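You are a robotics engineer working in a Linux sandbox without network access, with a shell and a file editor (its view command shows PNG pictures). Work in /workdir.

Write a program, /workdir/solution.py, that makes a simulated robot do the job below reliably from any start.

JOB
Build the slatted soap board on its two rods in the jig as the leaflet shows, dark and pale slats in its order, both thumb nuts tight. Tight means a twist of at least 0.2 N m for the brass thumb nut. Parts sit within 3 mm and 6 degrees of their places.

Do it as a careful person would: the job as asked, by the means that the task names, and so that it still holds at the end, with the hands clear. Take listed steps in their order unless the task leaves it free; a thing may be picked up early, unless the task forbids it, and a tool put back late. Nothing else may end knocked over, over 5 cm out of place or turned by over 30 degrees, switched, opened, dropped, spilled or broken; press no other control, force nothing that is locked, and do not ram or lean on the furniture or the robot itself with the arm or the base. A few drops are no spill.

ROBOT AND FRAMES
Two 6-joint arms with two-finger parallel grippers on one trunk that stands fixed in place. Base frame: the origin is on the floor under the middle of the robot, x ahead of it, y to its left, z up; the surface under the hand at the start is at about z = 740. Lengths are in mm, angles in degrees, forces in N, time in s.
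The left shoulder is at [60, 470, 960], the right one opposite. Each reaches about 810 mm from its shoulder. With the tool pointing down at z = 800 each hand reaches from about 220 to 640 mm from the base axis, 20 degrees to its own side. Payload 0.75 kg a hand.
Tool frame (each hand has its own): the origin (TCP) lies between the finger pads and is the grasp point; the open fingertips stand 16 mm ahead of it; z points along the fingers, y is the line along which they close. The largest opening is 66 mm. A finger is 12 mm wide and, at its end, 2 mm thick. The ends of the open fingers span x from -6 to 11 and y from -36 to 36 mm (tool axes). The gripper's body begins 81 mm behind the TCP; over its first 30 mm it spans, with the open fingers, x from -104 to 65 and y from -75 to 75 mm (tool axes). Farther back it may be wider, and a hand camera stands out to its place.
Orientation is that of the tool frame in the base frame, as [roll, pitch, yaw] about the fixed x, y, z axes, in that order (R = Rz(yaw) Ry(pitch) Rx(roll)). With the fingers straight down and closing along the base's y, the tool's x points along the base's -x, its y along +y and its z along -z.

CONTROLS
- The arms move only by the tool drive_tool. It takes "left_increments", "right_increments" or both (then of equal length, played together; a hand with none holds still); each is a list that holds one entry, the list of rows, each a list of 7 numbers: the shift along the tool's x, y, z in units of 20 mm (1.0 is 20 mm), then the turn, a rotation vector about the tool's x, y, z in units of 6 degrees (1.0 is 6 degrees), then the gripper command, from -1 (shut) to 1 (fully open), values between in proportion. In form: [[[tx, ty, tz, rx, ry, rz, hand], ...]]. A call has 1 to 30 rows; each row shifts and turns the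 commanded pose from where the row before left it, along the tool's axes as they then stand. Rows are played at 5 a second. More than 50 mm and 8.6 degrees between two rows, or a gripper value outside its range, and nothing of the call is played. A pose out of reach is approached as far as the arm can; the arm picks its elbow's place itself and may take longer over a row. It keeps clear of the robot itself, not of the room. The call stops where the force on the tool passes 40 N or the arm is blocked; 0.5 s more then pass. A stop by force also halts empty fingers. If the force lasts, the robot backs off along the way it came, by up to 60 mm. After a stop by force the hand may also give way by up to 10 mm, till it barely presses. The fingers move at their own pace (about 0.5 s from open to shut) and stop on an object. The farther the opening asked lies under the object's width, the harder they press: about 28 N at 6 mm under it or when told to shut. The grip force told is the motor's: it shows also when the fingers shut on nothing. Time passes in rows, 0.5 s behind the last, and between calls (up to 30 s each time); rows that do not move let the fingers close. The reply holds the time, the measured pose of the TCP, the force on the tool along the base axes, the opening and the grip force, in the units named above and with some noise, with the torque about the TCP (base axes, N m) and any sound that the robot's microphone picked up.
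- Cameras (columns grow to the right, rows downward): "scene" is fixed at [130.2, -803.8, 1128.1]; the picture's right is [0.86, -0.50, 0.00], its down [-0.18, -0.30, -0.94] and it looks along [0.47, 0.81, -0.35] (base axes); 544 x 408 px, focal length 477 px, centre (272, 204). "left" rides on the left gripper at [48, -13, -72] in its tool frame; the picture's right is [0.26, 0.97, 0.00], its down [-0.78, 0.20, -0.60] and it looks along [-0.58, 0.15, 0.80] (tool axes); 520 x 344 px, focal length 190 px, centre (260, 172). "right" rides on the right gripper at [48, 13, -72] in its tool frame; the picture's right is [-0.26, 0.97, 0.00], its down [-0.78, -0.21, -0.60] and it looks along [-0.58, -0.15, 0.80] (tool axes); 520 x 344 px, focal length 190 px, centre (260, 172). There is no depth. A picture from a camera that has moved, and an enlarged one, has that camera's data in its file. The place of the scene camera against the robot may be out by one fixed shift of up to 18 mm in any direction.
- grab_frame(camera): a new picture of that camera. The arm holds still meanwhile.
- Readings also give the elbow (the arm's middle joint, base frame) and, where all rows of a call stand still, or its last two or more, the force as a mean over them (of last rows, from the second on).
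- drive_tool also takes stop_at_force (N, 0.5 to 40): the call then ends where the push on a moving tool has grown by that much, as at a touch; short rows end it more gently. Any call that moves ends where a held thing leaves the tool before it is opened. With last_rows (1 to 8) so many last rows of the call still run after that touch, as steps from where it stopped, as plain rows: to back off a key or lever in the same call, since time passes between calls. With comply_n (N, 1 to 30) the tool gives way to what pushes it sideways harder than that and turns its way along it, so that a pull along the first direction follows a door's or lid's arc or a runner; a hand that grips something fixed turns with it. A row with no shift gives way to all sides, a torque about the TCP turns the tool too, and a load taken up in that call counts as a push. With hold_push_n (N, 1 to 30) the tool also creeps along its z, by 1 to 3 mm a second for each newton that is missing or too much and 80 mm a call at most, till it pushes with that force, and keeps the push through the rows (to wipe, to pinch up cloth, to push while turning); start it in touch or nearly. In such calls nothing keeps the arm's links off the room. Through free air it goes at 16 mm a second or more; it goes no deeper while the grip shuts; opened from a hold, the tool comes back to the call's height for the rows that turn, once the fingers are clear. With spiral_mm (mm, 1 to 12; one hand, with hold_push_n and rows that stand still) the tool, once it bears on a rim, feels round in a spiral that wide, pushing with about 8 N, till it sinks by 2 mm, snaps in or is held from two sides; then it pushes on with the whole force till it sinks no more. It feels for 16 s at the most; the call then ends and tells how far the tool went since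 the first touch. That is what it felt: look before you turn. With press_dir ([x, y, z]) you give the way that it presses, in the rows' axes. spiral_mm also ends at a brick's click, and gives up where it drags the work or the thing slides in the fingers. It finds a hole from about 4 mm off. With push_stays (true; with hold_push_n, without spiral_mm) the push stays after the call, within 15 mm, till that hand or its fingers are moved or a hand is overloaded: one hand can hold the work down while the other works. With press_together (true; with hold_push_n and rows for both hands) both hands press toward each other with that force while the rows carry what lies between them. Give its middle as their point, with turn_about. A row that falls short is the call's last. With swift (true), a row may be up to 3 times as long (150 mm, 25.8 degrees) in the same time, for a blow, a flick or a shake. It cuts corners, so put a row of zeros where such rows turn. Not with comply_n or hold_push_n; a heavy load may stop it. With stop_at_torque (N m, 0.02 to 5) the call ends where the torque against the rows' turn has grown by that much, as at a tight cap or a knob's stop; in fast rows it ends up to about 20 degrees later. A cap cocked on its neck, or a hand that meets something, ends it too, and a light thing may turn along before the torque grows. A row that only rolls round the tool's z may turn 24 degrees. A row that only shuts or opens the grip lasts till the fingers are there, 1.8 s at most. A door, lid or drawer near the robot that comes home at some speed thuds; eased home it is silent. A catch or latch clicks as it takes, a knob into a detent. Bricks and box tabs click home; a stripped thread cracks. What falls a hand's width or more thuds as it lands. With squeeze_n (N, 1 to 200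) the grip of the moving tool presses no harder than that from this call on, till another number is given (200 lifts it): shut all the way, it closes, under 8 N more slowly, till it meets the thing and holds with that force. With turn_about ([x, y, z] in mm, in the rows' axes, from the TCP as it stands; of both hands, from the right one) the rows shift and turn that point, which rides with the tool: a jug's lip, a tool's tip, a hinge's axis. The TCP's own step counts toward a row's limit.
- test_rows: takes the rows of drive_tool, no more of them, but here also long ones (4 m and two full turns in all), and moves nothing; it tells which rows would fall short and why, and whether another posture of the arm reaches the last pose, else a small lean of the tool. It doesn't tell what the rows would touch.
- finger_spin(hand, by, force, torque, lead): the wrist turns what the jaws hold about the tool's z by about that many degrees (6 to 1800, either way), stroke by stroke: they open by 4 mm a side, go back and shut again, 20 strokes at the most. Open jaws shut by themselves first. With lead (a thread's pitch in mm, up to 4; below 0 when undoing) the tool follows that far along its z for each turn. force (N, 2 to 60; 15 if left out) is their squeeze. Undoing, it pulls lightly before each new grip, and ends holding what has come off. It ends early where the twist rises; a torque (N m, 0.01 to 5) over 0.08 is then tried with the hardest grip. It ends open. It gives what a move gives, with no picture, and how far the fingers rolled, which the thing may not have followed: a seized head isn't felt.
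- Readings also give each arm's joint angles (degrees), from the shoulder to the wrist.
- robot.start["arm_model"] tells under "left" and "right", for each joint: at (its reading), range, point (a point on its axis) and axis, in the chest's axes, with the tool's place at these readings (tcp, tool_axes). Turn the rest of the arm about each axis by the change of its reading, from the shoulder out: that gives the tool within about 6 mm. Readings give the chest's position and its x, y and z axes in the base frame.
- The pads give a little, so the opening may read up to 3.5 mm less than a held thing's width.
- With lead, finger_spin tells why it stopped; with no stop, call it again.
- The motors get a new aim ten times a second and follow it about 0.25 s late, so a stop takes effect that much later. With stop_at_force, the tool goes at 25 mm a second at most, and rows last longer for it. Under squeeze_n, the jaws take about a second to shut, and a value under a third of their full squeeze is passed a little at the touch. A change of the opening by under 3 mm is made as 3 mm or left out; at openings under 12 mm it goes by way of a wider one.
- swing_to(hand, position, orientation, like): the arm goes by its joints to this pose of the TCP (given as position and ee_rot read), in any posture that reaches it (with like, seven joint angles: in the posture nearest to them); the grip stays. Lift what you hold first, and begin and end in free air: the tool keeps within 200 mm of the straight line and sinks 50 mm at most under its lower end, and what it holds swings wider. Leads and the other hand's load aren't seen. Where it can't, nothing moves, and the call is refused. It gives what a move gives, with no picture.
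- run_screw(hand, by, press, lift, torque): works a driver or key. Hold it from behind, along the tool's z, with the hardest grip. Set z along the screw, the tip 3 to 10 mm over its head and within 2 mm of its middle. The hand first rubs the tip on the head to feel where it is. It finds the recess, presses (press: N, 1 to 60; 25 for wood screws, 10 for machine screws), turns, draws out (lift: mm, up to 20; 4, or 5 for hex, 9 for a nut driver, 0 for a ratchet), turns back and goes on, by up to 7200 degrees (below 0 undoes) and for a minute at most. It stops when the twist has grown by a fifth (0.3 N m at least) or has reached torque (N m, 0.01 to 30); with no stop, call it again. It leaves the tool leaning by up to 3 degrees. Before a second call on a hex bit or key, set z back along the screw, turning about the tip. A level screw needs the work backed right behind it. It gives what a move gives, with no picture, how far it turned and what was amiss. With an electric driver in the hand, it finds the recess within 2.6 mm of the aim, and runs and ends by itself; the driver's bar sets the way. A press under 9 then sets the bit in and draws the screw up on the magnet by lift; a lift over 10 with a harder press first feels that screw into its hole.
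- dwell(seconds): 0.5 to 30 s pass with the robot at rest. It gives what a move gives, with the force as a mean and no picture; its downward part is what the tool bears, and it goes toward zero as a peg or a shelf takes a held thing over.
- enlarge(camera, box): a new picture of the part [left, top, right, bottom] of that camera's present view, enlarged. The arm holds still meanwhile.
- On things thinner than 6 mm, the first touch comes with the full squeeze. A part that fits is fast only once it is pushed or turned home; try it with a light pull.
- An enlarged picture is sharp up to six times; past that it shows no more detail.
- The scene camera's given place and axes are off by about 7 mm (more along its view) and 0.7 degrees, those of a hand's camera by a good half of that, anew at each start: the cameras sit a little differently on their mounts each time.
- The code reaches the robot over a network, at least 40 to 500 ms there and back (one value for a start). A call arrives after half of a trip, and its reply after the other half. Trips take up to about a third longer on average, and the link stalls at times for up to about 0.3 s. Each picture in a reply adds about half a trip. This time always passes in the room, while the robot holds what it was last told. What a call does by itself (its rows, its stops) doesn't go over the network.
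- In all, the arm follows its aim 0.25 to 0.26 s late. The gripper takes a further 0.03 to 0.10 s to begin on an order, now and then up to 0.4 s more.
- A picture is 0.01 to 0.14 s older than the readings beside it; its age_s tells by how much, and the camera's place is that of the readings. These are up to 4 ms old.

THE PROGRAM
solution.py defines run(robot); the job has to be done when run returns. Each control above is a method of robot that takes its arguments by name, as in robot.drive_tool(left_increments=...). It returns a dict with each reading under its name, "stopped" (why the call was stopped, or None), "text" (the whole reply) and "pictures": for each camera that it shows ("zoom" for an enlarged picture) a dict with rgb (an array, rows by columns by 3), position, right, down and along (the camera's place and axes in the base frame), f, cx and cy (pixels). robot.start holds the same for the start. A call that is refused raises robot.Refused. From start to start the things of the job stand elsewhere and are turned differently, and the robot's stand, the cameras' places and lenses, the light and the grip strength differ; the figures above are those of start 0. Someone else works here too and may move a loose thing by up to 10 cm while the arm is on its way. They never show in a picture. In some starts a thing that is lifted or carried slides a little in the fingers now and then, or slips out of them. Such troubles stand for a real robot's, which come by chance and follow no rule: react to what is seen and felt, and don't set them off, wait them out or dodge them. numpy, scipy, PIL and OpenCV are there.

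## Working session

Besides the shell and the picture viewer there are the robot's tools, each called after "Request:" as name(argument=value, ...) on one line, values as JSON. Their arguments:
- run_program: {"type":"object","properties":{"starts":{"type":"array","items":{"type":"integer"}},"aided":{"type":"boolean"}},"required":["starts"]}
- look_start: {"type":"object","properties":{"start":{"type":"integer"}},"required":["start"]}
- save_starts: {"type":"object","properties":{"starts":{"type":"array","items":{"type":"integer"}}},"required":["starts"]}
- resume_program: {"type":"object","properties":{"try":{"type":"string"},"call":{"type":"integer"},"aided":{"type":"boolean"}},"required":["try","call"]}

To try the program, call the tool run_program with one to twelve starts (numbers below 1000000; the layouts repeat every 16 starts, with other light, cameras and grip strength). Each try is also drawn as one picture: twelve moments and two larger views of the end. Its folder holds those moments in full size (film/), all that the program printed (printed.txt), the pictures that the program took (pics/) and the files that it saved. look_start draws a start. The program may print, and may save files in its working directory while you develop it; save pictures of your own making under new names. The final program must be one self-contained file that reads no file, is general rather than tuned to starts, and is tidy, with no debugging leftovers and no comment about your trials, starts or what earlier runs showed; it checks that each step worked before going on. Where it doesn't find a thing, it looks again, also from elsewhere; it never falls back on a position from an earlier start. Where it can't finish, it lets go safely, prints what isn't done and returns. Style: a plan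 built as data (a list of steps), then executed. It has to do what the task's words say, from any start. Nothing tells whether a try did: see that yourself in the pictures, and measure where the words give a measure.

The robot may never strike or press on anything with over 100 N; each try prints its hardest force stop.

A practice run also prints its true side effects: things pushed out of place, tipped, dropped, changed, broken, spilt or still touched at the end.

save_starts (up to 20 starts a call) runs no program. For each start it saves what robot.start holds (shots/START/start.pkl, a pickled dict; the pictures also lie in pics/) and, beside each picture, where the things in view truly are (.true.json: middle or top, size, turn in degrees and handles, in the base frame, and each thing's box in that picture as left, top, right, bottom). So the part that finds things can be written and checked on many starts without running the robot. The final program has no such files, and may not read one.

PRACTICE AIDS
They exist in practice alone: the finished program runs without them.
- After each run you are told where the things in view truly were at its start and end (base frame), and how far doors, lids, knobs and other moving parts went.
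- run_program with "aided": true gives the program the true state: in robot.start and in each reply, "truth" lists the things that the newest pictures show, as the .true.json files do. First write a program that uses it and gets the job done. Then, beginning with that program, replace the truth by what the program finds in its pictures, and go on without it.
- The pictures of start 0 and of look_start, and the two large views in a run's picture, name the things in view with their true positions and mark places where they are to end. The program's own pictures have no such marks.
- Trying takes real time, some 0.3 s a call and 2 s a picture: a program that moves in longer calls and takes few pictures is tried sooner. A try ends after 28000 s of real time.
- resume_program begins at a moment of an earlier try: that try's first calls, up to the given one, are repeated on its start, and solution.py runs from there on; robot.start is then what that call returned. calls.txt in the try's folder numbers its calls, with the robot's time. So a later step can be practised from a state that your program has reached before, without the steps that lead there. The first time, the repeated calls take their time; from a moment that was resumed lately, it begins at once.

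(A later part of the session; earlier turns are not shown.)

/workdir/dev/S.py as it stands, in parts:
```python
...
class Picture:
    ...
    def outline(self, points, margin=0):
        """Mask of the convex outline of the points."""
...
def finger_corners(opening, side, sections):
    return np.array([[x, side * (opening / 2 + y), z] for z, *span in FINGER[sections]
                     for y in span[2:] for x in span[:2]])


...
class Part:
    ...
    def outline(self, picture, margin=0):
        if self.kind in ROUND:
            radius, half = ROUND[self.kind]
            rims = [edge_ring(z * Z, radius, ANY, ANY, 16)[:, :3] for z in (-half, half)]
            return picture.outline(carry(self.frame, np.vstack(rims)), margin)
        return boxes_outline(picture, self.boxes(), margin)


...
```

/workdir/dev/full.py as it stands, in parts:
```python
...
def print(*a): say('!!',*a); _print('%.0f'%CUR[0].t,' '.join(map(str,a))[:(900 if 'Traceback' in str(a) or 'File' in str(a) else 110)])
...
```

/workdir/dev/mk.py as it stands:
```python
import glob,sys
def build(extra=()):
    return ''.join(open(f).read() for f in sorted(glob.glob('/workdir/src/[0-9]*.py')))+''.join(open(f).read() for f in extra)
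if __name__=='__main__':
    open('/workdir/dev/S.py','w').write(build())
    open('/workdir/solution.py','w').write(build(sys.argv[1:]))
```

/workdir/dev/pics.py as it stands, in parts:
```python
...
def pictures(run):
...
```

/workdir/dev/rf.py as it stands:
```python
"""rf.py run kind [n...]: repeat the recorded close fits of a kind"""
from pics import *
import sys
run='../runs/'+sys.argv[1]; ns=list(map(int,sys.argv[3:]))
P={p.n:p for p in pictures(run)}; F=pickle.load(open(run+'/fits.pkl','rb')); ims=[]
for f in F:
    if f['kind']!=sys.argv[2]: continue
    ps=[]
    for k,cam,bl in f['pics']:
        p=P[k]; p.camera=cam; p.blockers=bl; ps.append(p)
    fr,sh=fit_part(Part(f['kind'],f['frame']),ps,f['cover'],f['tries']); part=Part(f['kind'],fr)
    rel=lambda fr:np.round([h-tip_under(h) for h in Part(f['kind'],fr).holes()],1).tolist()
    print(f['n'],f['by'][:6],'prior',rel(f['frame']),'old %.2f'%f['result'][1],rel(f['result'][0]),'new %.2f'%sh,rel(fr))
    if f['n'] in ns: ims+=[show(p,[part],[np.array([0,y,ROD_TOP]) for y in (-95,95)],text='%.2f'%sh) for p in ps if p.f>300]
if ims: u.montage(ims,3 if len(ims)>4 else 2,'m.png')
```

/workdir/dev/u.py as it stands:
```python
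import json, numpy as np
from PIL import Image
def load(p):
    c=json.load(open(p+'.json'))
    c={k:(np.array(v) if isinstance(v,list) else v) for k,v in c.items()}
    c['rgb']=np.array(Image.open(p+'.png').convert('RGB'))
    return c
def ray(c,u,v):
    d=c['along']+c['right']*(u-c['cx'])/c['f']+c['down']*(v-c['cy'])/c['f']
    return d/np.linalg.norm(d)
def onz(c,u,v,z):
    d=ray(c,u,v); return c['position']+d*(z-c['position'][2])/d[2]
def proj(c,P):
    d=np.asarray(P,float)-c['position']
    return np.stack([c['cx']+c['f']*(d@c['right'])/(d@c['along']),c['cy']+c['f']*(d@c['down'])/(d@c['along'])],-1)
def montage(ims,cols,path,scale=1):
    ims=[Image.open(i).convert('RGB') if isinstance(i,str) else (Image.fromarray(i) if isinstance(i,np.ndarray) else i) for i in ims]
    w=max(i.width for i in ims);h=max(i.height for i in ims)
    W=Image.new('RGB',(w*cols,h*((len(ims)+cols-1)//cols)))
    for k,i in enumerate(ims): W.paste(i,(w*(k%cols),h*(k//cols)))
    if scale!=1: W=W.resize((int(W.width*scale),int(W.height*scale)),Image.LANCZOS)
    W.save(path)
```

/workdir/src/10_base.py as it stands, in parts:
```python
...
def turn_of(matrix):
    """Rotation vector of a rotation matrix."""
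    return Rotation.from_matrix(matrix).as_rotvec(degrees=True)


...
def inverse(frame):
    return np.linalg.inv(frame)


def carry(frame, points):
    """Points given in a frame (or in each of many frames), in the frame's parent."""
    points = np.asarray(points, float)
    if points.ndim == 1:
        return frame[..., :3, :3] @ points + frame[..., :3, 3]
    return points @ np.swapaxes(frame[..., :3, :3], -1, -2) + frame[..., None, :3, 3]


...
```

```bash
cd /workdir; for r in 020_start5 021_start4; do ls runs/$r/pics | grep png | sed 's/[0-9]*_//' | sort | uniq -c; awk '{print $4}' runs/$r/calls.txt | sort | uniq -c; tail -1 runs/$r/calls.txt; done; ls -la --time-style=full-iso runs/020_start5 | head -20; ls -la --time-style=full-iso runs/021_start*/log.txt runs/021_start*/solution.py  runs/021_start*/film.png; ls -la --time-style=full-iso runs/020_start*/log.txt runs/020_start*/ck_0.pkl runs/020_start*/film.png
```

```text
     42 left.png
     74 right.png
      1 scene.png
    121 zoom.png
    855 drive_tool
    121 enlarge
    114 grab_frame
     51 swing_to
1141 2484.9 s drive_tool
      4 left.png
     14 right.png
      1 scene.png
    136 zoom.png
    322 drive_tool
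    136 enlarge
     16 grab_frame
     50 swing_to
524 754.4 s drive_tool
total 7116
drwxr-xr-x  4 agent agent    4096 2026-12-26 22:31:39.679282699 +0000 .
drwxr-xr-x 42 agent agent    4096 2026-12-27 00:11:19.523534919 +0000 ..
-rw-r--r--  1 agent agent  323289 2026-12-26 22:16:30.315244344 +0000 band.pkl
-rw-r--r--  1 agent agent   26281 1970-01-01 00:00:00.000000000 +0000 calls.txt
-rw-r--r--  1 agent agent   24031 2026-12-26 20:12:36.797975981 +0000 ck_0.pkl
-rw-r--r--  1 agent agent   29453 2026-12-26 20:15:34.707693602 +0000 ck_1.pkl
-rw-r--r--  1 agent agent   29772 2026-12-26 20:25:16.287734540 +0000 ck_10.pkl
-rw-r--r--  1 agent agent   30013 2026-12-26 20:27:51.290969382 +0000 ck_11.pkl
-rw-r--r--  1 agent agent   29952 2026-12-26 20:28:48.591645402 +0000 ck_12.pkl
-rw-r--r--  1 agent agent   29951 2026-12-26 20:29:47.646807421 +0000 ck_13.pkl
-rw-r--r--  1 agent agent   30012 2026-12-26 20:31:37.354162220 +0000 ck_14.pkl
-rw-r--r--  1 agent agent   29955 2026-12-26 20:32:41.598174701 +0000 ck_15.pkl
-rw-r--r--  1 agent agent   29884 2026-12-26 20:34:57.312654621 +0000 ck_16.pkl
-rw-r--r--  1 agent agent   29940 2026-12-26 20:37:05.028985571 +0000 ck_17.pkl
-rw-r--r--  1 agent agent   29944 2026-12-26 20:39:22.254184102 +0000 ck_18.pkl
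-rw-r--r--  1 agent agent   29879 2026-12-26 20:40:30.168577418 +0000 ck_19.pkl
-rw-r--r--  1 agent agent   29453 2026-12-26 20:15:35.361853200 +0000 ck_2.pkl
-rw-r--r--  1 agent agent   29883 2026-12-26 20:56:55.213011346 +0000 ck_20.pkl
-rw-r--r--  1 agent agent   29881 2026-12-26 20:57:50.787841396 +0000 ck_21.pkl
-rw-r--r-- 1 agent agent 1642620 1970-01-01 00:00:00.000000000 +0000 runs/021_start10/film.png
-rw-r--r-- 1 agent agent    3155 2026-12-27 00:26:44.940272875 +0000 runs/021_start10/log.txt
-rw-r--r-- 1 agent agent  115572 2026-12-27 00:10:39.659737823 +0000 runs/021_start10/solution.py
-rw-r--r-- 1 agent agent 1501864 1970-01-01 00:00:00.000000000 +0000 runs/021_start2/film.png
-rw-r--r-- 1 agent agent    9137 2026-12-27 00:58:57.170386982 +0000 runs/021_start2/log.txt
-rw-r--r-- 1 agent agent  115572 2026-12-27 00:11:19.531728981 +0000 runs/021_start2/solution.py
-rw-r--r-- 1 agent agent 1465146 1970-01-01 00:00:00.000000000 +0000 runs/021_start4/film.png
-rw-r--r-- 1 agent agent    9558 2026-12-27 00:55:51.641246612 +0000 runs/021_start4/log.txt
-rw-r--r-- 1 agent agent  115572 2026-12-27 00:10:38.531089445 +0000 runs/021_start4/solution.py
-rw-r--r-- 1 agent agent 1421577 1970-01-01 00:00:00.000000000 +0000 runs/021_start6/film.png
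-rw-r--r-- 1 agent agent    1838 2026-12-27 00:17:24.956342473 +0000 runs/021_start6/log.txt
-rw-r--r-- 1 agent agent  115572 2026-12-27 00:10:38.469583611 +0000 runs/021_start6/solution.py
-rw-r--r-- 1 agent agent   24031 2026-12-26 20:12:32.360651397 +0000 runs/020_start0/ck_0.pkl
-rw-r--r-- 1 agent agent 1573389 1970-01-01 00:00:00.000000000 +0000 runs/020_start0/film.png
-rw-r--r-- 1 agent agent   42189 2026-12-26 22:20:53.649542104 +0000 runs/020_start0/log.txt
-rw-r--r-- 1 agent agent   24031 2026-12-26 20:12:32.476985930 +0000 runs/020_start3/ck_0.pkl
-rw-r--r-- 1 agent agent 1601232 1970-01-01 00:00:00.000000000 +0000 runs/020_start3/film.png
-rw-r--r-- 1 agent agent   15388 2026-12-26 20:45:59.566686122 +0000 runs/020_start3/log.txt
-rw-r--r-- 1 agent agent   24031 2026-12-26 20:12:36.797975981 +0000 runs/020_start5/ck_0.pkl
-rw-r--r-- 1 agent agent 1572156 1970-01-01 00:00:00.000000000 +0000 runs/020_start5/film.png
-rw-r--r-- 1 agent agent   45833 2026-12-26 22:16:30.328890233 +0000 runs/020_start5/log.txt
-rw-r--r-- 1 agent agent   24031 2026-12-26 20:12:36.887829315 +0000 runs/020_start8/ck_0.pkl
-rw-r--r-- 1 agent agent 1548427 1970-01-01 00:00:00.000000000 +0000 runs/020_start8/film.png
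-rw-r--r-- 1 agent agent   52267 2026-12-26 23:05:07.664812123 +0000 runs/020_start8/log.txt
```

```bash
cd /workdir; grep -v swing runs/020_start5/log.txt | cut -c1-170 | awk '/STEP 1[4-7]/{p=1} p' | head -90
```

```text
509 #356 STEP 14 put a spacer on the right rod at 883 mm
509 #356 take spacer right [  73. -349.  753.] tilt 38 cost 0.2
520 #361   close fit spacer 0.81 [  71.6 -348.2  753.3] lean 1
523 #363   settle 2 [-0.6  0.2 -0.6]
524 #364   held 18.0 [-0.9  0.4  0.6]
534 #369   pin right [ 0.2 -0.3]
534 #369   grip spacer 0.91 [-0.3 -0.   0.9] [-0.   0.1  0. ] holes [[-1.2, -23.8, 10.0]]
536 #370   settle 1 [ 0.2 -0.8  0.9]
538 #372   grip spacer 1.00 [ 0.6  0.1 -0.6] [ 0.6 -5.6  0. ] holes [[-0.2, 0.6, -8.4]]
543 #377   rests spacer True 0.87 [[-0.5, -0.9, 0.4]]
CK 15 call 377
543 #377 STEP 15 put a spacer on the left rod at 883 mm
543 #377 take spacer right [ 124. -366.  751.] tilt 50 cost 1.0
554 #383   close fit spacer 0.94 [ 131.  -368.6  748.9] lean 32
554 #383 !! put a spacer on the left rod at 883 mm: the spacer lies otherwise
554 #383 take spacer right [-197. -320.  750.] tilt 74 cost 10.6
560 #386   close fit spacer 0.13 [-192.4 -311.5  749.7] lean 28
560 #386 !! put a spacer on the left rod at 883 mm: the spacer is not where it was
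587 #403 survey [1, 1, 2, 1] [('sld', -30, 401, 757), ('ha', -118, 21, 748), ('nu', -178, -25, 754), ('nu', -181, -247, 755), ('sp', 131, -368, 749)]
587 #403 take spacer right [ 131. -368.  749.] tilt 38 cost 0.3
601 #408   close fit spacer 0.87 [ 130.8 -368.7  748.5] lean 30
603 #409   settle 1 [ 0.5 -0.4  1.2]
604 #410   held 18.5 [-0.3 -0.8 -0.6]
616 #415   pin right [ 0.  -0.1]
616 #415   grip spacer 0.94 [-0.1  0.   1.7] [-0.4  2.1  0. ] holes [[-25.5, -1.9, 9.5]]
618 #416   settle 1 [-0.  -0.7  0.7]
620 #418   grip spacer 0.97 [-0.5 -0.1  0.1] [-0.2  2.3  0. ] holes [[-0.6, 0.6, -6.7]]
625 #423   rests spacer True 0.78 [[0.3, 0.3, 0.3]]
CK 16 call 423
625 #423 STEP 16 put a dark slat on both rods at 897 mm
625 #423 take slat left [-30. 401. 757.] tilt 24 cost 2.6
635 #429   close fit slat 0.93 [-30.2 401.  756.8] lean 0
640 #432   settle 3 [ 0.7 -2.1  0.6]
642 #433   held 23.5 [-0.4 -0.3 -0.2]
652 #441   pin right [-0.2  0.2]
652 #441   grip slat 0.92 [2.1 0.2 0.6] [0.3 0.  0.1] holes [[-21.8, 11.3, 13.1], [-21.1, 11.3, 12.8]]
657 #443   settle 2 [-0.7 -0.1 -0.5]
658 #446   grip slat 0.85 [-0.2  0.1 -0. ] [0.2 0.2 0.1] holes [[0.6, 1.2, -7.8], [-0.0, 1.5, 3.4]]
663 #449   settle 3 [-0.4 -0.3 -2.1]
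665 #452   grip slat 0.81 [ 0.4 -0.   0.1] [ 0.2 -0.1 -0.1] holes [[0.4, 1.4, -5.0], [-0.1, 1.4, -6.0]]
671 #455   led [ 3.3  0.2 12.8] planned 2 open 23.5 [array([  3.1, 100.3,   6.1]), array([   3.3, -114.1,   23.8])]
674 #461   rests slat True 0.98 [[-0.7, 1.0, -1.4], [-0.9, 1.0, -2.1]]
CK 17 call 461
674 #461 STEP 17 put a handle on both rods at 906 mm
674 #461 take handle right [-118.   21.  748.] tilt 24 cost 0.5
686 #467   close fit handle 0.96 [-118.3   20.8  747.5] lean 0
689 #469   settle 2 [ 0.2 -1.1 -0.2]
690 #470   held 17.2 [-0.3 -0.4 -0.7]
700 #478   pin left [0.4 0.6]
700 #478   grip handle 0.87 [-0.2 -0.1  0. ] [ 0.1 -0.9 -0.3] holes [[-20.8, -14.3, 10.6], [-20.2, -14.3, 13.2]]
703 #480   settle 2 [-0.6  0.  -0.8]
705 #483   grip handle 0.89 [-2.6 -0.9 -0.8] [-1.5  3.4  0.7] holes [[0.2, -2.2, -3.1], [-2.3, -2.2, -2.8]]
710 #486   settle 2 [ 0.1  0.2 -0.6]
711 #489   grip handle 0.89 [-1.8  0.4 -0.6] [ 0.7  3.2 -0.2] holes [[-0.4, -2.5, -2.9], [0.5, -2.5, -2.6]]
714 #491   settle 1 [ 0.2 -0.6 -0.9]
716 #494   grip handle 0.91 [-2.5  0.3 -1.3] [ 0.8  4.4 -0.1] holes [[-2.5, -1.9, -0.6], [-2.4, -1.9, -3.5]]
720 #496   settle 1 [-0.1 -0.7 -0.6]
721 #499   grip handle 0.82 [-0.2  0.1  0.6] [-0.2 -1.  -0.2] holes [[0.6, -0.9, -8.0], [1.0, -1.4, 6.6]]
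726 #502   settle 3 [ 2.2 -0.8 -0.2]
728 #505   grip handle 0.90 [ 0.4  0.3 -0.4] [0.7 0.2 0. ] holes [[1.3, -1.2, -5.2], [2.1, -1.2, -7.0]]
732 #512   rests handle True 0.95 [[0.7, -0.1, -0.6], [0.9, -0.1, -0.2]]
CK 18 call 512
732 #512 STEP 18 put a thumb nut on the right rod
732 #512 take nut right [-178.  -25.  754.] tilt 38 cost 0.3
743 #518   close fit nut 0.94 [-177.2  -25.4  754.2] lean 0
745 #519   settle 1 [ 1.  -0.2  1. ]
746 #520   held 24.8 [ 0.4 -0.6  0.1]
749 #523   pin right [ 0.4 -0.5]
749 #523   grip nut 0.93 [-1.3  0.   0.5] [-0.4  1.1  0. ] holes [[6.4, -25.0, 8.8]]
753 #525   settle 2 [ 0.5 -0.6  0.8]
755 #527   grip nut 0.95 [-0.2 -0.2  1. ] [ 0.4 -2.1  0. ] holes [[0.5, -0.2, -0.3]]
758 #528   twist 45 False None F [10.5, 4.5, -3.0] T [0.12, 0.25, 0.14] open 24.5 off [ 0.1 -0.9  2.1]
761 #532   rests nut True 0.95 [[-0.3, 0.1, -0.6]]
CK 19 call 532
761 #532 STEP 19 turn the thumb nut on the right rod tight
761 #532   strokes right 70 tilt 34
764 #535   rests nut True 0.82 [[0.1, -0.1, 1.0]]
771 #538   twist 70 False None F [12.1, 6.0, -4.2] T [-0.03, 0.38, 0.07] open 24.5 off [-0.9 -1.2 -1.4]
778 #540   twist 70 False None F [14.6, 8.1, -4.4] T [0.06, 0.23, 0.07] open 25.0 off [-0.9  0.2 -1.7]
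785 #542   twist 70 False None F [11.8, 6.2, -3.2] T [0.01, 0.26, 0.04] open 24.8 off [-1.2 -0.9 -1.2]
792 #544   twist 70 False None F [13.6, 6.8, -3.4] T [0.03, 0.21, 0.09] open 24.5 off [-0.5 -0.7 -0.7]
799 #546   twist 70 False None F [13.3, 7.5, -3.5] T [-0.04, 0.28, 0.09] open 25.0 off [-0.3 -0.1 -0.1]
806 #548   twist 70 False None F [12.8, 7.0, -2.7] T [-0.07, 0.34, 0.09] open 24.8 off [-0.  -0.9 -0.9]
813 #550   twist 70 False None F [10.2, 6.3, -3.7] T [0.03, 0.22, 0.04] open 24.5 off [-0.2 -0.7 -0.4]
820 #552   twist 70 False None F [13.4, 7.0, -5.3] T [0.01, 0.17, 0.04] open 25.0 off [-1.  -0.6 -0.6]
827 #554   twist 70 False None F [13.2, 7.1, -2.7] T [-0.02, 0.18, 0.11] open 24.8 off [-1.2 -1.1 -0.4]
834 #556   twist 70 False None F [12.0, 6.2, -3.9] T [0.07, 0.35, 0.07] open 24.5 off [ 0.2 -0.9 -0.5]
840 #558   twist 70 False None F [13.0, 6.3, -3.7] T [-0.08, 0.33, 0.09] open 25.0 off [-0.5 -1.6 -1.2]
848 #560   twist 70 False None F [13.7, 6.9, -2.0] T [-0.05, 0.31, 0.08] open 24.8 off [-0.4 -0.7 -1.3]
856 #562   twist 70 False None F [12.7, 6.1, -2.0] T [0.08, 0.27, 0.06] open 24.5 off [ 0.1 -1.3 -0. ]
```

```bash
cd /workdir; grep -h "twist" runs/020_start*/log.txt | grep -v "False None" | sed 's/.*twist [-0-9]* //; s/ F \[.*//' | sed 's/row [0-9]*/row N/' | sort | uniq -c; grep -h '!!' runs/020_start*/log.txt | cut -d' ' -f4- | sed 's/row [0-9]*/row N/' | sort | uniq -c | sort -rn | cut -c1-220 | head -30; cd dev; python3 mk.py logrobot.py full.py; for s in 0 3 5 8; do python3 rf.py 020_start$s handle | cut -c1-200; echo; done
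```

```text
      5 True stopped in row N (left hand): the torque grew by the amount asked; the commanded pose is now the measured one
     18 True stopped in row N (right hand): the torque grew by the amount asked; the commanded pose is now the measured one
      9 turn the thumb nut on the right rod tight: the nut does not get tight
      6 put a handle on both rods at 906 mm: no handle is to be had
      3 turn the thumb nut on the right rod tight: the right arm was stopped: stopped in row N (right hand): the held thing left the tool; the commanded pose is now the measured one
      3 turn the thumb nut on the left rod tight: the nut is not between the fingers
      2 turn the thumb nut on the right rod tight: the nut is not between the fingers
      2 turn the thumb nut on the left rod tight: the nut does not get tight
      2 turn the thumb nut on the left rod tight: the left arm was stopped: stopped in row N (left hand): the held thing left the tool; the commanded pose is now the measured one
      2 Not done: turn the thumb nut on the right rod tight; put a thumb nut on the left rod; turn the thumb nut on the left rod tight; draw the hands clear
      1 put a spacer on the left rod at 883 mm: the spacer lies otherwise
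      1 put a spacer on the left rod at 883 mm: the spacer is not where it was
      1 put a handle on both rods at 906 mm: the handle is not where it was
      1 put a handle on both rods at 906 mm: the handle does not go on the rod
      1 put a dark slat on both rods at 841 mm: an arm was stopped: stopped in row N (left hand): the held thing left the tool; the commanded pose is now the measured one
      1 call 447 heard: thud
      1 Not done: turn the thumb nut on the left rod tight; draw the hands clear
      1 Not done: put a handle on both rods at 906 mm; put a thumb nut on the right rod; turn the thumb nut on the right rod tight; put a thumb nut on the left rod; turn the thumb nut on the left rod tight; draw the hand
460 settle prior [[-67.4, -19.4, -167.0], [-146.0, -36.4, -167.0]] old 0.00 [[-67.4, -19.4, -167.0], [-146.0, -36.4, -167.0]] new 0.00 [[-67.4, -19.4, -167.0], [-146.0, -36.4, -167.0]]
479 settle prior [[-98.6, -114.3, -167.0], [-168.5, 62.3, -167.0]] old 0.94 [[-98.5, -114.2, -166.9], [-168.9, 62.3, -166.7]] new 0.95 [[-98.5, -114.2, -166.9], [-168.8, 62.3, -166.7]]
491 measur prior [[-20.8, -12.2, 11.2], [-20.2, -12.2, 10.8]] old 0.85 [[-19.8, -13.6, 10.1], [-19.9, -13.6, 9.9]] new 0.84 [[-19.8, -13.8, 10.2], [-20.0, -13.8, 9.3]]
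495 measur prior [[-0.1, -0.4, -8.5], [1.2, -0.7, 3.2]] old 0.95 [[0.1, -1.5, -6.5], [1.6, -1.7, 0.7]] new 0.88 [[-2.4, -1.2, -8.3], [1.7, -1.5, 1.4]]
501 measur prior [[0.7, -2.0, -7.5], [0.3, -2.0, -9.1]] old 0.96 [[0.6, -1.3, -8.3], [0.3, -1.3, -8.3]] new 0.89 [[-2.6, -2.1, -9.8], [-0.1, -2.1, -10.8]]
508 rests_ prior [[-0.0, 0.0, -9.0], [0.0, 0.0, -9.0]] old 0.91 [[1.1, -0.8, -10.0], [0.6, -0.8, -8.7]] new 0.90 [[0.8, -0.9, -10.3], [0.5, -0.9, -8.9]]

408 settle prior [[-120.1, -0.3, -167.0], [-119.7, -0.3, -167.0]] old 0.86 [[-119.9, 0.3, -166.6], [-120.0, 0.3, -166.7]] new 0.89 [[-120.0, 0.2, -166.7], [-120.0, 0.2, -166.6]]
418 measur prior [[-19.5, -14.0, 12.1], [-18.7, -14.0, 11.1]] old 0.89 [[-14.4, -14.8, 29.7], [-20.9, -16.5, 4.7]] new 0.89 [[-20.4, -15.3, 9.1], [-20.0, -15.3, 7.9]]
423 measur prior [[-0.7, 1.3, -4.7], [-0.2, 0.8, 8.2]] old 0.96 [[-3.7, -2.6, 5.4], [1.8, -3.0, -5.1]] new 0.91 [[-3.8, -2.6, 4.4], [1.8, -2.9, -4.9]]
428 measur prior [[-0.9, 1.6, -4.9], [-2.2, 1.2, 6.9]] old 1.00 [[-1.3, -1.7, 4.1], [-2.1, -2.0, -6.8]] new 0.89 [[-1.4, -1.7, 1.7], [-2.1, -1.8, -6.2]]
432 measur prior [[-2.5, 0.8, -6.6], [-2.6, 0.5, 5.4]] old 1.00 [[-2.3, -2.8, 0.9], [-2.6, -2.9, -4.9]] new 1.00 [[-2.3, -2.8, 0.9], [-2.6, -2.9, -4.9]]
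436 measur prior [[1.0, 1.7, -4.8], [0.8, 1.3, 7.8]] old 0.93 [[0.0, -0.1, -0.3], [1.5, -0.1, 2.7]] new 0.93 [[0.0, -0.1, -0.3], [1.5, -0.1, 2.7]]
440 measur prior [[-0.2, 1.8, -5.5], [-0.1, 1.5, 6.3]] old 0.95 [[-0.4, -0.3, -0.1], [-0.7, -0.3, -0.1]] new 0.95 [[-0.4, -0.3, -0.1], [-0.7, -0.3, -0.1]]
444 measur prior [[0.4, -0.1, -5.7], [0.4, -0.5, 6.8]] old 0.93 [[-0.2, -2.4, -0.5], [0.6, -2.4, 0.9]] new 0.93 [[-0.2, -2.4, -0.5], [0.6, -2.4, 0.9]]

467 settle prior [[-123.5, 21.3, -167.0], [-112.5, 21.0, -167.0]] old 0.96 [[-123.7, 21.0, -167.5], [-112.9, 20.6, -167.5]] new 0.96 [[-123.7, 21.0, -167.5], [-112.9, 20.6, -167.5]]
478 measur prior [[-20.5, -14.1, 12.0], [-20.7, -14.1, 11.7]] old 0.87 [[-20.8, -14.3, 10.6], [-20.2, -14.3, 13.2]] new 0.87 [[-20.1, -15.5, 10.7], [-20.6, -15.5, 10.6]]
483 measur prior [[-1.9, 0.5, -7.7], [-2.1, 0.1, 3.8]] old 0.89 [[0.2, -2.2, -3.1], [-2.3, -2.2, -2.8]] new 0.93 [[-1.3, -0.8, -7.5], [-1.7, -1.1, 1.7]]
489 measur prior [[0.4, -0.6, -7.5], [0.5, -0.9, 3.4]] old 0.89 [[-0.4, -2.5, -2.9], [0.5, -2.5, -2.6]] new 0.90 [[-1.3, -1.3, -5.4], [1.1, -1.4, 1.8]]
494 measur prior [[-2.1, 0.7, -6.6], [-2.3, 0.3, 5.3]] old 0.91 [[-2.5, -1.9, -0.6], [-2.4, -1.9, -3.5]] new 0.96 [[-3.0, -1.6, -2.3], [-2.3, -1.6, -2.5]]
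499 measur prior [[1.0, -0.8, -6.9], [0.8, -1.1, 4.3]] old 0.82 [[0.6, -0.9, -8.0], [1.0, -1.4, 6.6]] new 0.90 [[0.5, -0.6, -6.4], [1.1, -1.2, 7.5]]
505 measur prior [[1.6, -1.5, -5.1], [2.4, -1.6, -6.3]] old 0.90 [[1.3, -1.2, -5.2], [2.1, -1.2, -7.0]] new 0.93 [[1.0, -0.8, -8.5], [2.2, -0.8, -5.6]]
512 rests_ prior [[-0.0, 0.0, -9.0], [0.0, 0.0, -9.0]] old 0.95 [[0.7, -0.1, -9.6], [0.9, -0.1, -9.2]] new 0.95 [[0.7, -0.1, -9.6], [0.9, -0.1, -9.2]]

445 settle prior [[-120.0, 0.0, -167.0], [-119.9, 0.0, -167.0]] old 0.87 [[-120.1, -0.5, -167.1], [-120.5, -0.5, -166.8]] new 0.87 [[-120.1, -0.5, -167.1], [-120.5, -0.5, -166.8]]
455 measur prior [[-20.2, -13.2, 10.6], [-19.4, -13.2, 11.2]] old 0.86 [[-20.7, -13.1, 10.7], [-20.1, -13.1, 11.8]] new 0.86 [[-20.5, -13.1, 10.6], [-20.0, -13.1, 11.8]]
460 measur prior [[-0.3, 0.6, -7.2], [-0.2, 0.1, 5.4]] old 0.89 [[-0.3, -2.7, -2.1], [-0.1, -2.7, -1.8]] new 0.85 [[-0.1, 0.0, -7.7], [0.1, -0.4, 4.3]]
467 measur prior [[1.4, -1.2, -5.2], [2.7, -1.6, 6.7]] old 0.88 [[-0.2, -1.8, -2.5], [2.8, -2.1, 7.5]] new 0.93 [[1.5, -0.2, -9.7], [2.7, -1.2, 9.8]]
474 measur prior [[-0.9, 2.4, -3.9], [-1.6, 2.0, 9.0]] old 0.86 [[0.5, -0.5, 2.6], [-1.1, -0.6, -2.3]] new 0.83 [[0.9, 0.8, -2.4], [-0.9, 0.7, 1.8]]
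478 measur prior [[1.4, 2.3, -4.8], [0.5, 1.9, 8.1]] old 0.82 [[1.6, 4.4, -8.3], [1.3, 3.1, 13.8]] new 0.82 [[1.6, 4.4, -8.3], [1.3, 3.1, 13.8]]
484 measur prior [[0.8, 1.7, -6.2], [0.4, 1.3, 6.1]] old 0.97 [[1.2, -2.3, 1.9], [-0.1, -2.5, -6.5]] new 0.86 [[1.0, -1.4, 0.0], [-0.2, -1.5, -3.2]]
489 measur prior [[0.0, -1.3, -7.2], [0.1, -1.7, 4.7]] old 0.84 [[-0.2, -0.6, -9.4], [0.2, -1.4, 8.2]] new 0.84 [[-0.2, -0.6, -9.4], [0.2, -1.4, 8.2]]
494 measur prior [[0.6, -1.0, -8.2], [1.3, -1.0, -9.3]] old 0.94 [[0.6, -1.5, -5.3], [1.3, -1.7, -13.8]] new 0.94 [[0.6, -1.5, -5.3], [1.3, -1.7, -13.8]]
501 rests_ prior [[-0.0, 0.0, -9.0], [0.0, 0.0, -9.0]] old 0.86 [[0.7, 0.7, -11.8], [1.0, 0.7, -8.2]] new 0.86 [[0.7, 0.6, -12.1], [1.0, 0.6, -8.2]]
```

```bash
cd /workdir/dev; python3 rf.py 020_start8 handle 455 460 467 >/dev/null; cp m.png m1.png; python3 rf.py 020_start3 handle 418 423 436 >/dev/null; cp m.png m2.png; cat pics.py; cat vf.py
```

```text
from S import *
import u,pickle,glob,os
np.set_printoptions(precision=2,suppress=True,linewidth=170)
def pictures(run):
    BAND,PICS=pickle.load(open(f'{run}/band.pkl','rb')); out=[]
    fs=[f[:-4] for f in sorted(glob.glob(f'{run}/pics/*.png'),key=lambda f:int(os.path.basename(f).split('_')[0])) if 'scene' not in f and not os.path.basename(f).startswith('000_')]
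    PICS=[d for d in PICS if d['n']>0]
    for d,f in zip(PICS[::-1],fs[::-1]):
        n=d['n']; f=[f]
        p=Picture(u.load(f[0]),d['hand'],d['gains']); p.camera=d['camera']; p.tool=d['tool']; p.d=d; p.n=n
        for side in (-1,1):
            for k in range(3): p.hidden|=p.outline(carry(p.tool,finger_corners(d['opening'],side,[k,k+1])),2+5*k)
        out.append(p)
    return out[::-1]
def show(p,parts=(),points=(),k=1,text=''):
    im=cv2.resize(np.clip(p.rgb,0,255).astype(np.uint8),None,fx=k,fy=k,interpolation=cv2.INTER_CUBIC)
    for part in parts:
        e=p.visible(edges_in(part.frame,part.own_edges(carry(inverse(part.frame),p.camera[:3,3]),p.f)))
        e=e[p.local(e[:,:3])[:,2]>15]
        if not len(e): continue
        off=edge_offsets(p,e,np.full(len(e),2*np.sqrt(max(p.f/200,1))))
        for x,o in zip(p.project(e[:,:3]),off): cv2.circle(im,tuple(int(v) for v in (x*k-.5)*16),16,(0,255,0) if abs(o)<1.2*np.sqrt(max(p.f/200,1)) else (255,0,0),-1,cv2.LINE_AA,4)
    for x in points:
        if x is not None: cv2.circle(im,tuple(int(v) for v in (p.project(x)*k-.5)*16),32,(255,0,255),-1,cv2.LINE_AA,4)
    cv2.putText(im,f'{p.n} {text}',(4,16),0,.5,(255,255,0),1)
    return im
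"""vf.py run n1 n2 ...: pictures of the fits that ended at these calls, with the fitted part drawn"""
from pics import *
import sys
run='../runs/'+sys.argv[1]
P={p.n:p for p in pictures(run)}; F=pickle.load(open(run+'/fits.pkl','rb')); ims=[]
for n in map(int,sys.argv[2:]):
    f=[f for f in F if f['n']==n][-1]; part=Part(f['kind'],f['result'][0])
    for k,cam,bl in f['pics']:
        p=P[k]; p.camera=cam; p.blockers=bl
        if p.f>300: ims.append(show(p,[part],[np.array([0,y,ROD_TOP]) for y in (-95,95)],text='%.2f'%f['result'][1]))
u.montage(ims,3 if len(ims)>4 else 2,'m.png')
```

View /workdir/dev/m1.png

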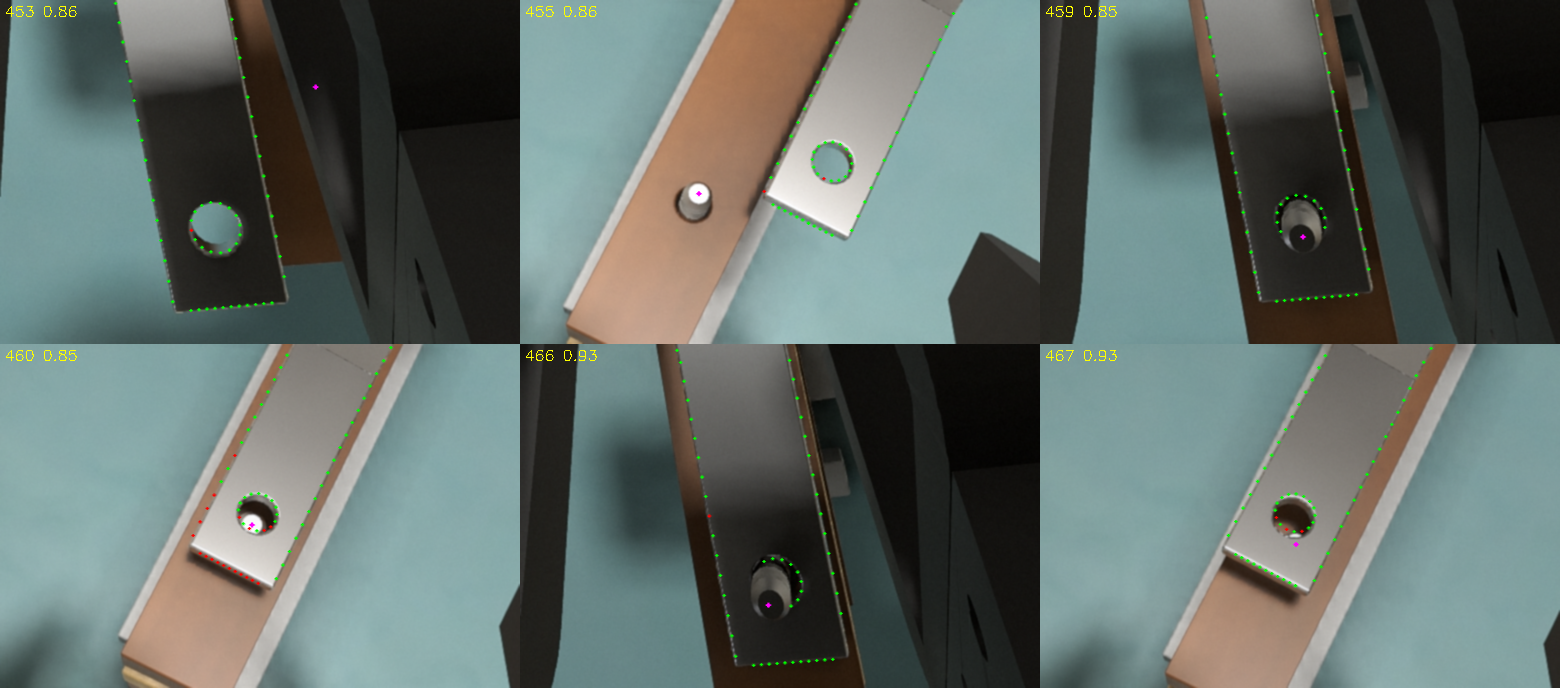

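View /workdir/dev/m2.png

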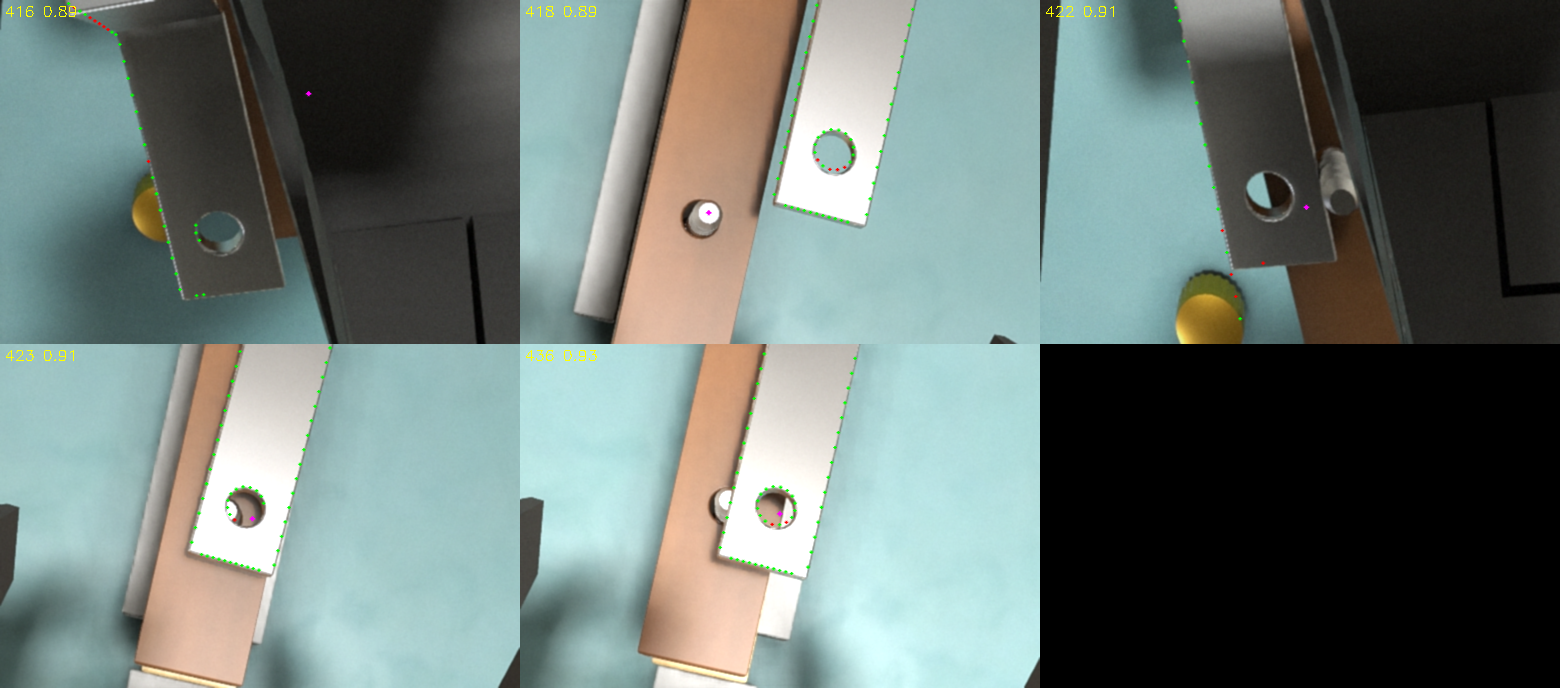

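```bash
cd /workdir/dev; cat > t1.py <<'E'
from pics import *
import sys
run='../runs/'+sys.argv[1]; a,b=map(int,sys.argv[2:4])
B,P=pickle.load(open(run+'/band.pkl','rb'))
for d in P:
    if a<=d['n']<=b: print(d['n'],d['hand'],d['camera'][:3,3].round(1),turn_of(d['camera'][:3,:3]).round(2),'jig',d['state'][:4].round(2),d['counts'].tolist(),'q',d['q'].round(1))
E
python3 t1.py 020_start3 405 446; grep -v swing ../runs/020_start3/log.txt | cut -c1-190 | awk '/STEP 17/{p=1} p' | head -30
```

```text
406 right [-104.    -0.3  900.5] [170.07 -19.36 -12.57] jig [477.5  -56.34  -0.37  -0.98] [[26, 26], [20, 20], [98, 104]] q [ 47.8  30.5 100.7  35.4  30.7 109. ]
407 right [-103.9   -0.3  900.6] [170.08 -19.36 -12.57] jig [477.5  -56.34  -0.37  -0.98] [[0, 0], [0, 0], [0, 0]] q [ 47.8  30.5 100.7  35.4  30.7 109. ]
408 right [-103.9   -0.3  900.7] [170.09 -19.36 -12.57] jig [477.5  -56.34  -0.37  -0.98] [[0, 0], [0, 0], [0, 0]] q [ 47.8  30.5 100.7  35.4  30.7 109. ]
415 right [  -2.4  -13.6 1049.7] [170.18 -19.44 -12.43] jig [477.5  -56.34  -0.37  -0.98] [[94, 94], [0, 0], [65, 104]] q [ 38.   29.5  70.7  23.9  61.9 119.4]
416 right [  -2.4  -13.6 1049.8] [170.18 -19.44 -12.42] jig [477.5  -56.34  -0.37  -0.98] [[0, 0], [0, 0], [0, 0]] q [ 38.   29.5  70.7  23.9  61.9 119.4]
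417 left [  14.7  133.3 1083.5] [  18.61 -169.86   -1.03] jig [477.53 -56.37  -0.37  -0.99] [[159, 159], [61, 70], [95, 104]] q [ -32.2   31.2   65.3  -32.7   68.6 -113.8]
418 left [  14.7  133.3 1083.6] [  18.6  -169.88   -1.03] jig [477.53 -56.38  -0.37  -0.99] [[0, 0], [27, 29], [0, 0]] q [ -32.2   31.2   65.3  -32.7   68.6 -113.8]
422 right [  14.   -20.8 1032.4] [-174.77   21.83   14.55] jig [477.45 -56.3   -0.4   -0.97] [[0, 0], [0, 0], [0, 0]] q [ 35.1  30.7  76.4  38.4  51.6 108. ]
423 left [  15.   132.4 1084.9] [  18.54 -169.97   -0.9 ] jig [477.46 -56.32  -0.39  -0.97] [[0, 0], [26, 26], [15, 15]] q [ -32.2   31.3   65.   -32.6   68.7 -113.9]
427 right [  11.5  -29.7 1030.7] [-168.67   17.14   13.35] jig [477.46 -56.32  -0.39  -0.97] [[0, 0], [0, 0], [0, 0]] q [33.5 30.1 80.8 49.3 48.9 95.7]
428 left [  15.1  132.5 1085.6] [  18.49 -170.03   -0.88] jig [477.49 -56.36  -0.38  -0.98] [[0, 0], [23, 25], [14, 14]] q [ -32.2   31.3   64.9  -32.6   68.8 -113.9]
432 left [  15.1  132.4 1085.9] [  18.45 -170.06   -0.88] jig [477.51 -56.39  -0.37  -0.98] [[0, 0], [25, 25], [7, 7]] q [ -32.2   31.3   64.8  -32.6   68.8 -113.9]
436 left [  15.1  132.4 1086.1] [  18.44 -170.08   -0.88] jig [477.52 -56.39  -0.37  -0.98] [[0, 0], [0, 25], [13, 13]] q [ -32.2   31.3   64.8  -32.6   68.8 -113.9]
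440 left [  14.9  132.1 1086.2] [  18.38 -170.1    -0.88] jig [477.53 -56.41  -0.37  -0.98] [[0, 0], [0, 25], [13, 13]] q [ -32.2   31.3   64.8  -32.6   68.8 -113.9]
444 left [  14.9  132.1 1086.3] [  18.38 -170.1    -0.89] jig [477.53 -56.41  -0.37  -0.98] [[0, 0], [0, 26], [12, 12]] q [ -32.2   31.3   64.7  -32.5   68.9 -113.9]
652 #401 STEP 17 put a handle on both rods at 906 mm
652 #401 take handle right [-120.   -0.  748.] tilt 28 cost 0.4
665 #408   close fit handle 0.86 [-119.9    0.3  748.4] lean 0
668 #409   settle 1 [ 0.2 -0.1 -0.2]
670 #410   held 17.3 [-0.1  0.5 -0.1]
680 #418   pin left [0.  0.8]
680 #418   grip handle 0.89 [-1.6 -1.5  5.7] [0.4 7.3 2.2] holes [[-14.4, -14.8, 29.7], [-20.9, -16.5, 4.7]]
685 #420   settle 2 [-0.9  0.3 -1.9]
687 #423   grip handle 0.96 [-4.   0.5 -1.3] [ 1.1  7.  -1.6] holes [[-3.7, -2.6, 5.4], [1.8, -3.0, -5.1]]
691 #425   settle 1 [ 0.5 -0.6  0.5]
693 #428   grip handle 1.00 [-3.4  0.1 -2.2] [ 0.7  6.9 -0.2] holes [[-1.3, -1.7, 4.1], [-2.1, -2.0, -6.8]]
697 #430   settle 1 [-0.1  0.8  1. ]
699 #432   grip handle 1.00 [-3.6 -0.1 -1.2] [-0.1  5.4  0.1] holes [[-2.3, -2.8, 0.9], [-2.6, -2.9, -4.9]]
703 #434   settle 1 [-0.9 -0.2 -1.6]
705 #436   grip handle 0.93 [-1.6  0.1 -0.2] [-0.   2.9 -0.5] holes [[0.0, -0.1, -0.3], [1.5, -0.1, 2.7]]
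709 #438   settle 1 [0.7 0.6 0.5]
711 #440   grip handle 0.95 [-2.   0.4 -0.4] [0.6 3.6 0.1] holes [[-0.4, -0.3, -0.1], [-0.7, -0.3, -0.1]]
714 #442   settle 1 [ 0.4  0.4 -0.1]
716 #444   grip handle 0.93 [-2.1  0.2 -0.2] [ 0.1  3.3 -0.2] holes [[-0.2, -2.4, -0.5], [0.6, -2.4, 0.9]]
718 #445 !! put a handle on both rods at 906 mm: the handle does not go on the rod
753 #466 survey [0, 0, 2, 0] [('nu', 50, -314, 756), ('nu', -65, -230, 754)]
753 #466 !! put a handle on both rods at 906 mm: no handle is to be had
777 #481 survey [0, 0, 2, 1] [('nu', 51, -314, 755), ('nu', -65, -230, 754), ('sp', -214, -373, 745)]
777 #481 !! put a handle on both rods at 906 mm: no handle is to be had
800 #496 survey [0, 0, 2, 1] [('nu', 51, -315, 754), ('nu', -65, -230, 755), ('sp', -213, -329, 750)]
800 #496 !! put a handle on both rods at 906 mm: no handle is to be had
823 #511 survey [0, 0, 2, 0] [('nu', 51, -314, 755), ('nu', -65, -230, 754)]
823 #511 !! put a handle on both rods at 906 mm: no handle is to be had
847 #526 survey [0, 0, 2, 1] [('nu', 51, -314, 755), ('nu', -65, -230, 755), ('sp', -212, -376, 750)]
847 #526 !! put a handle on both rods at 906 mm: no handle is to be had
```

```bash
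cd /workdir/dev; cat > t1.py <<'E'
from pics import *
ims=[]
for r,ns in (('020_start3',(415,416)),('020_start8',(452,453)),('020_start0',(488,489)),('020_start5',(475,476))):
    P=pictures('../runs/'+r)
    for p in P:
        if p.n in ns:
            im=np.clip(p.rgb*1.0,0,255); im=(255*(im/255)**.6).astype(np.uint8)
            for side in (-1,1):
                for k in range(3):
                    m=p.outline(carry(p.tool,finger_corners(p.d['opening'],side,[k,k+1])))
                    cs,_=cv2.findContours(m,cv2.RETR_LIST,cv2.CHAIN_APPROX_NONE); cv2.drawContours(im,cs,-1,[(255,0,0),(0,255,0),(0,0,255)][k],1)
            print(r,p.n,p.hand,(inverse(p.tool)@p.camera)[:3,3].round(1),p.d['opening'])
            ims.append(im)
u.montage(ims,3,'m.png')
E
python3 t1.py
```

```text
020_start3 415 right [ 50.7  16.4 -72.4] 17.3
020_start3 416 right [ 50.7  16.4 -72.4] 17.3
020_start8 452 right [ 49.8  12.4 -71.1] 17.2
020_start8 453 right [ 49.8  12.4 -71.1] 17.2
020_start0 488 right [ 50.6  15.1 -72.6] 17.3
020_start0 489 right [ 50.6  15.1 -72.6] 17.3
020_start5 475 right [ 45.3  11.3 -65.9] 17.2
020_start5 476 right [ 45.3  11.3 -65.9] 17.2
```

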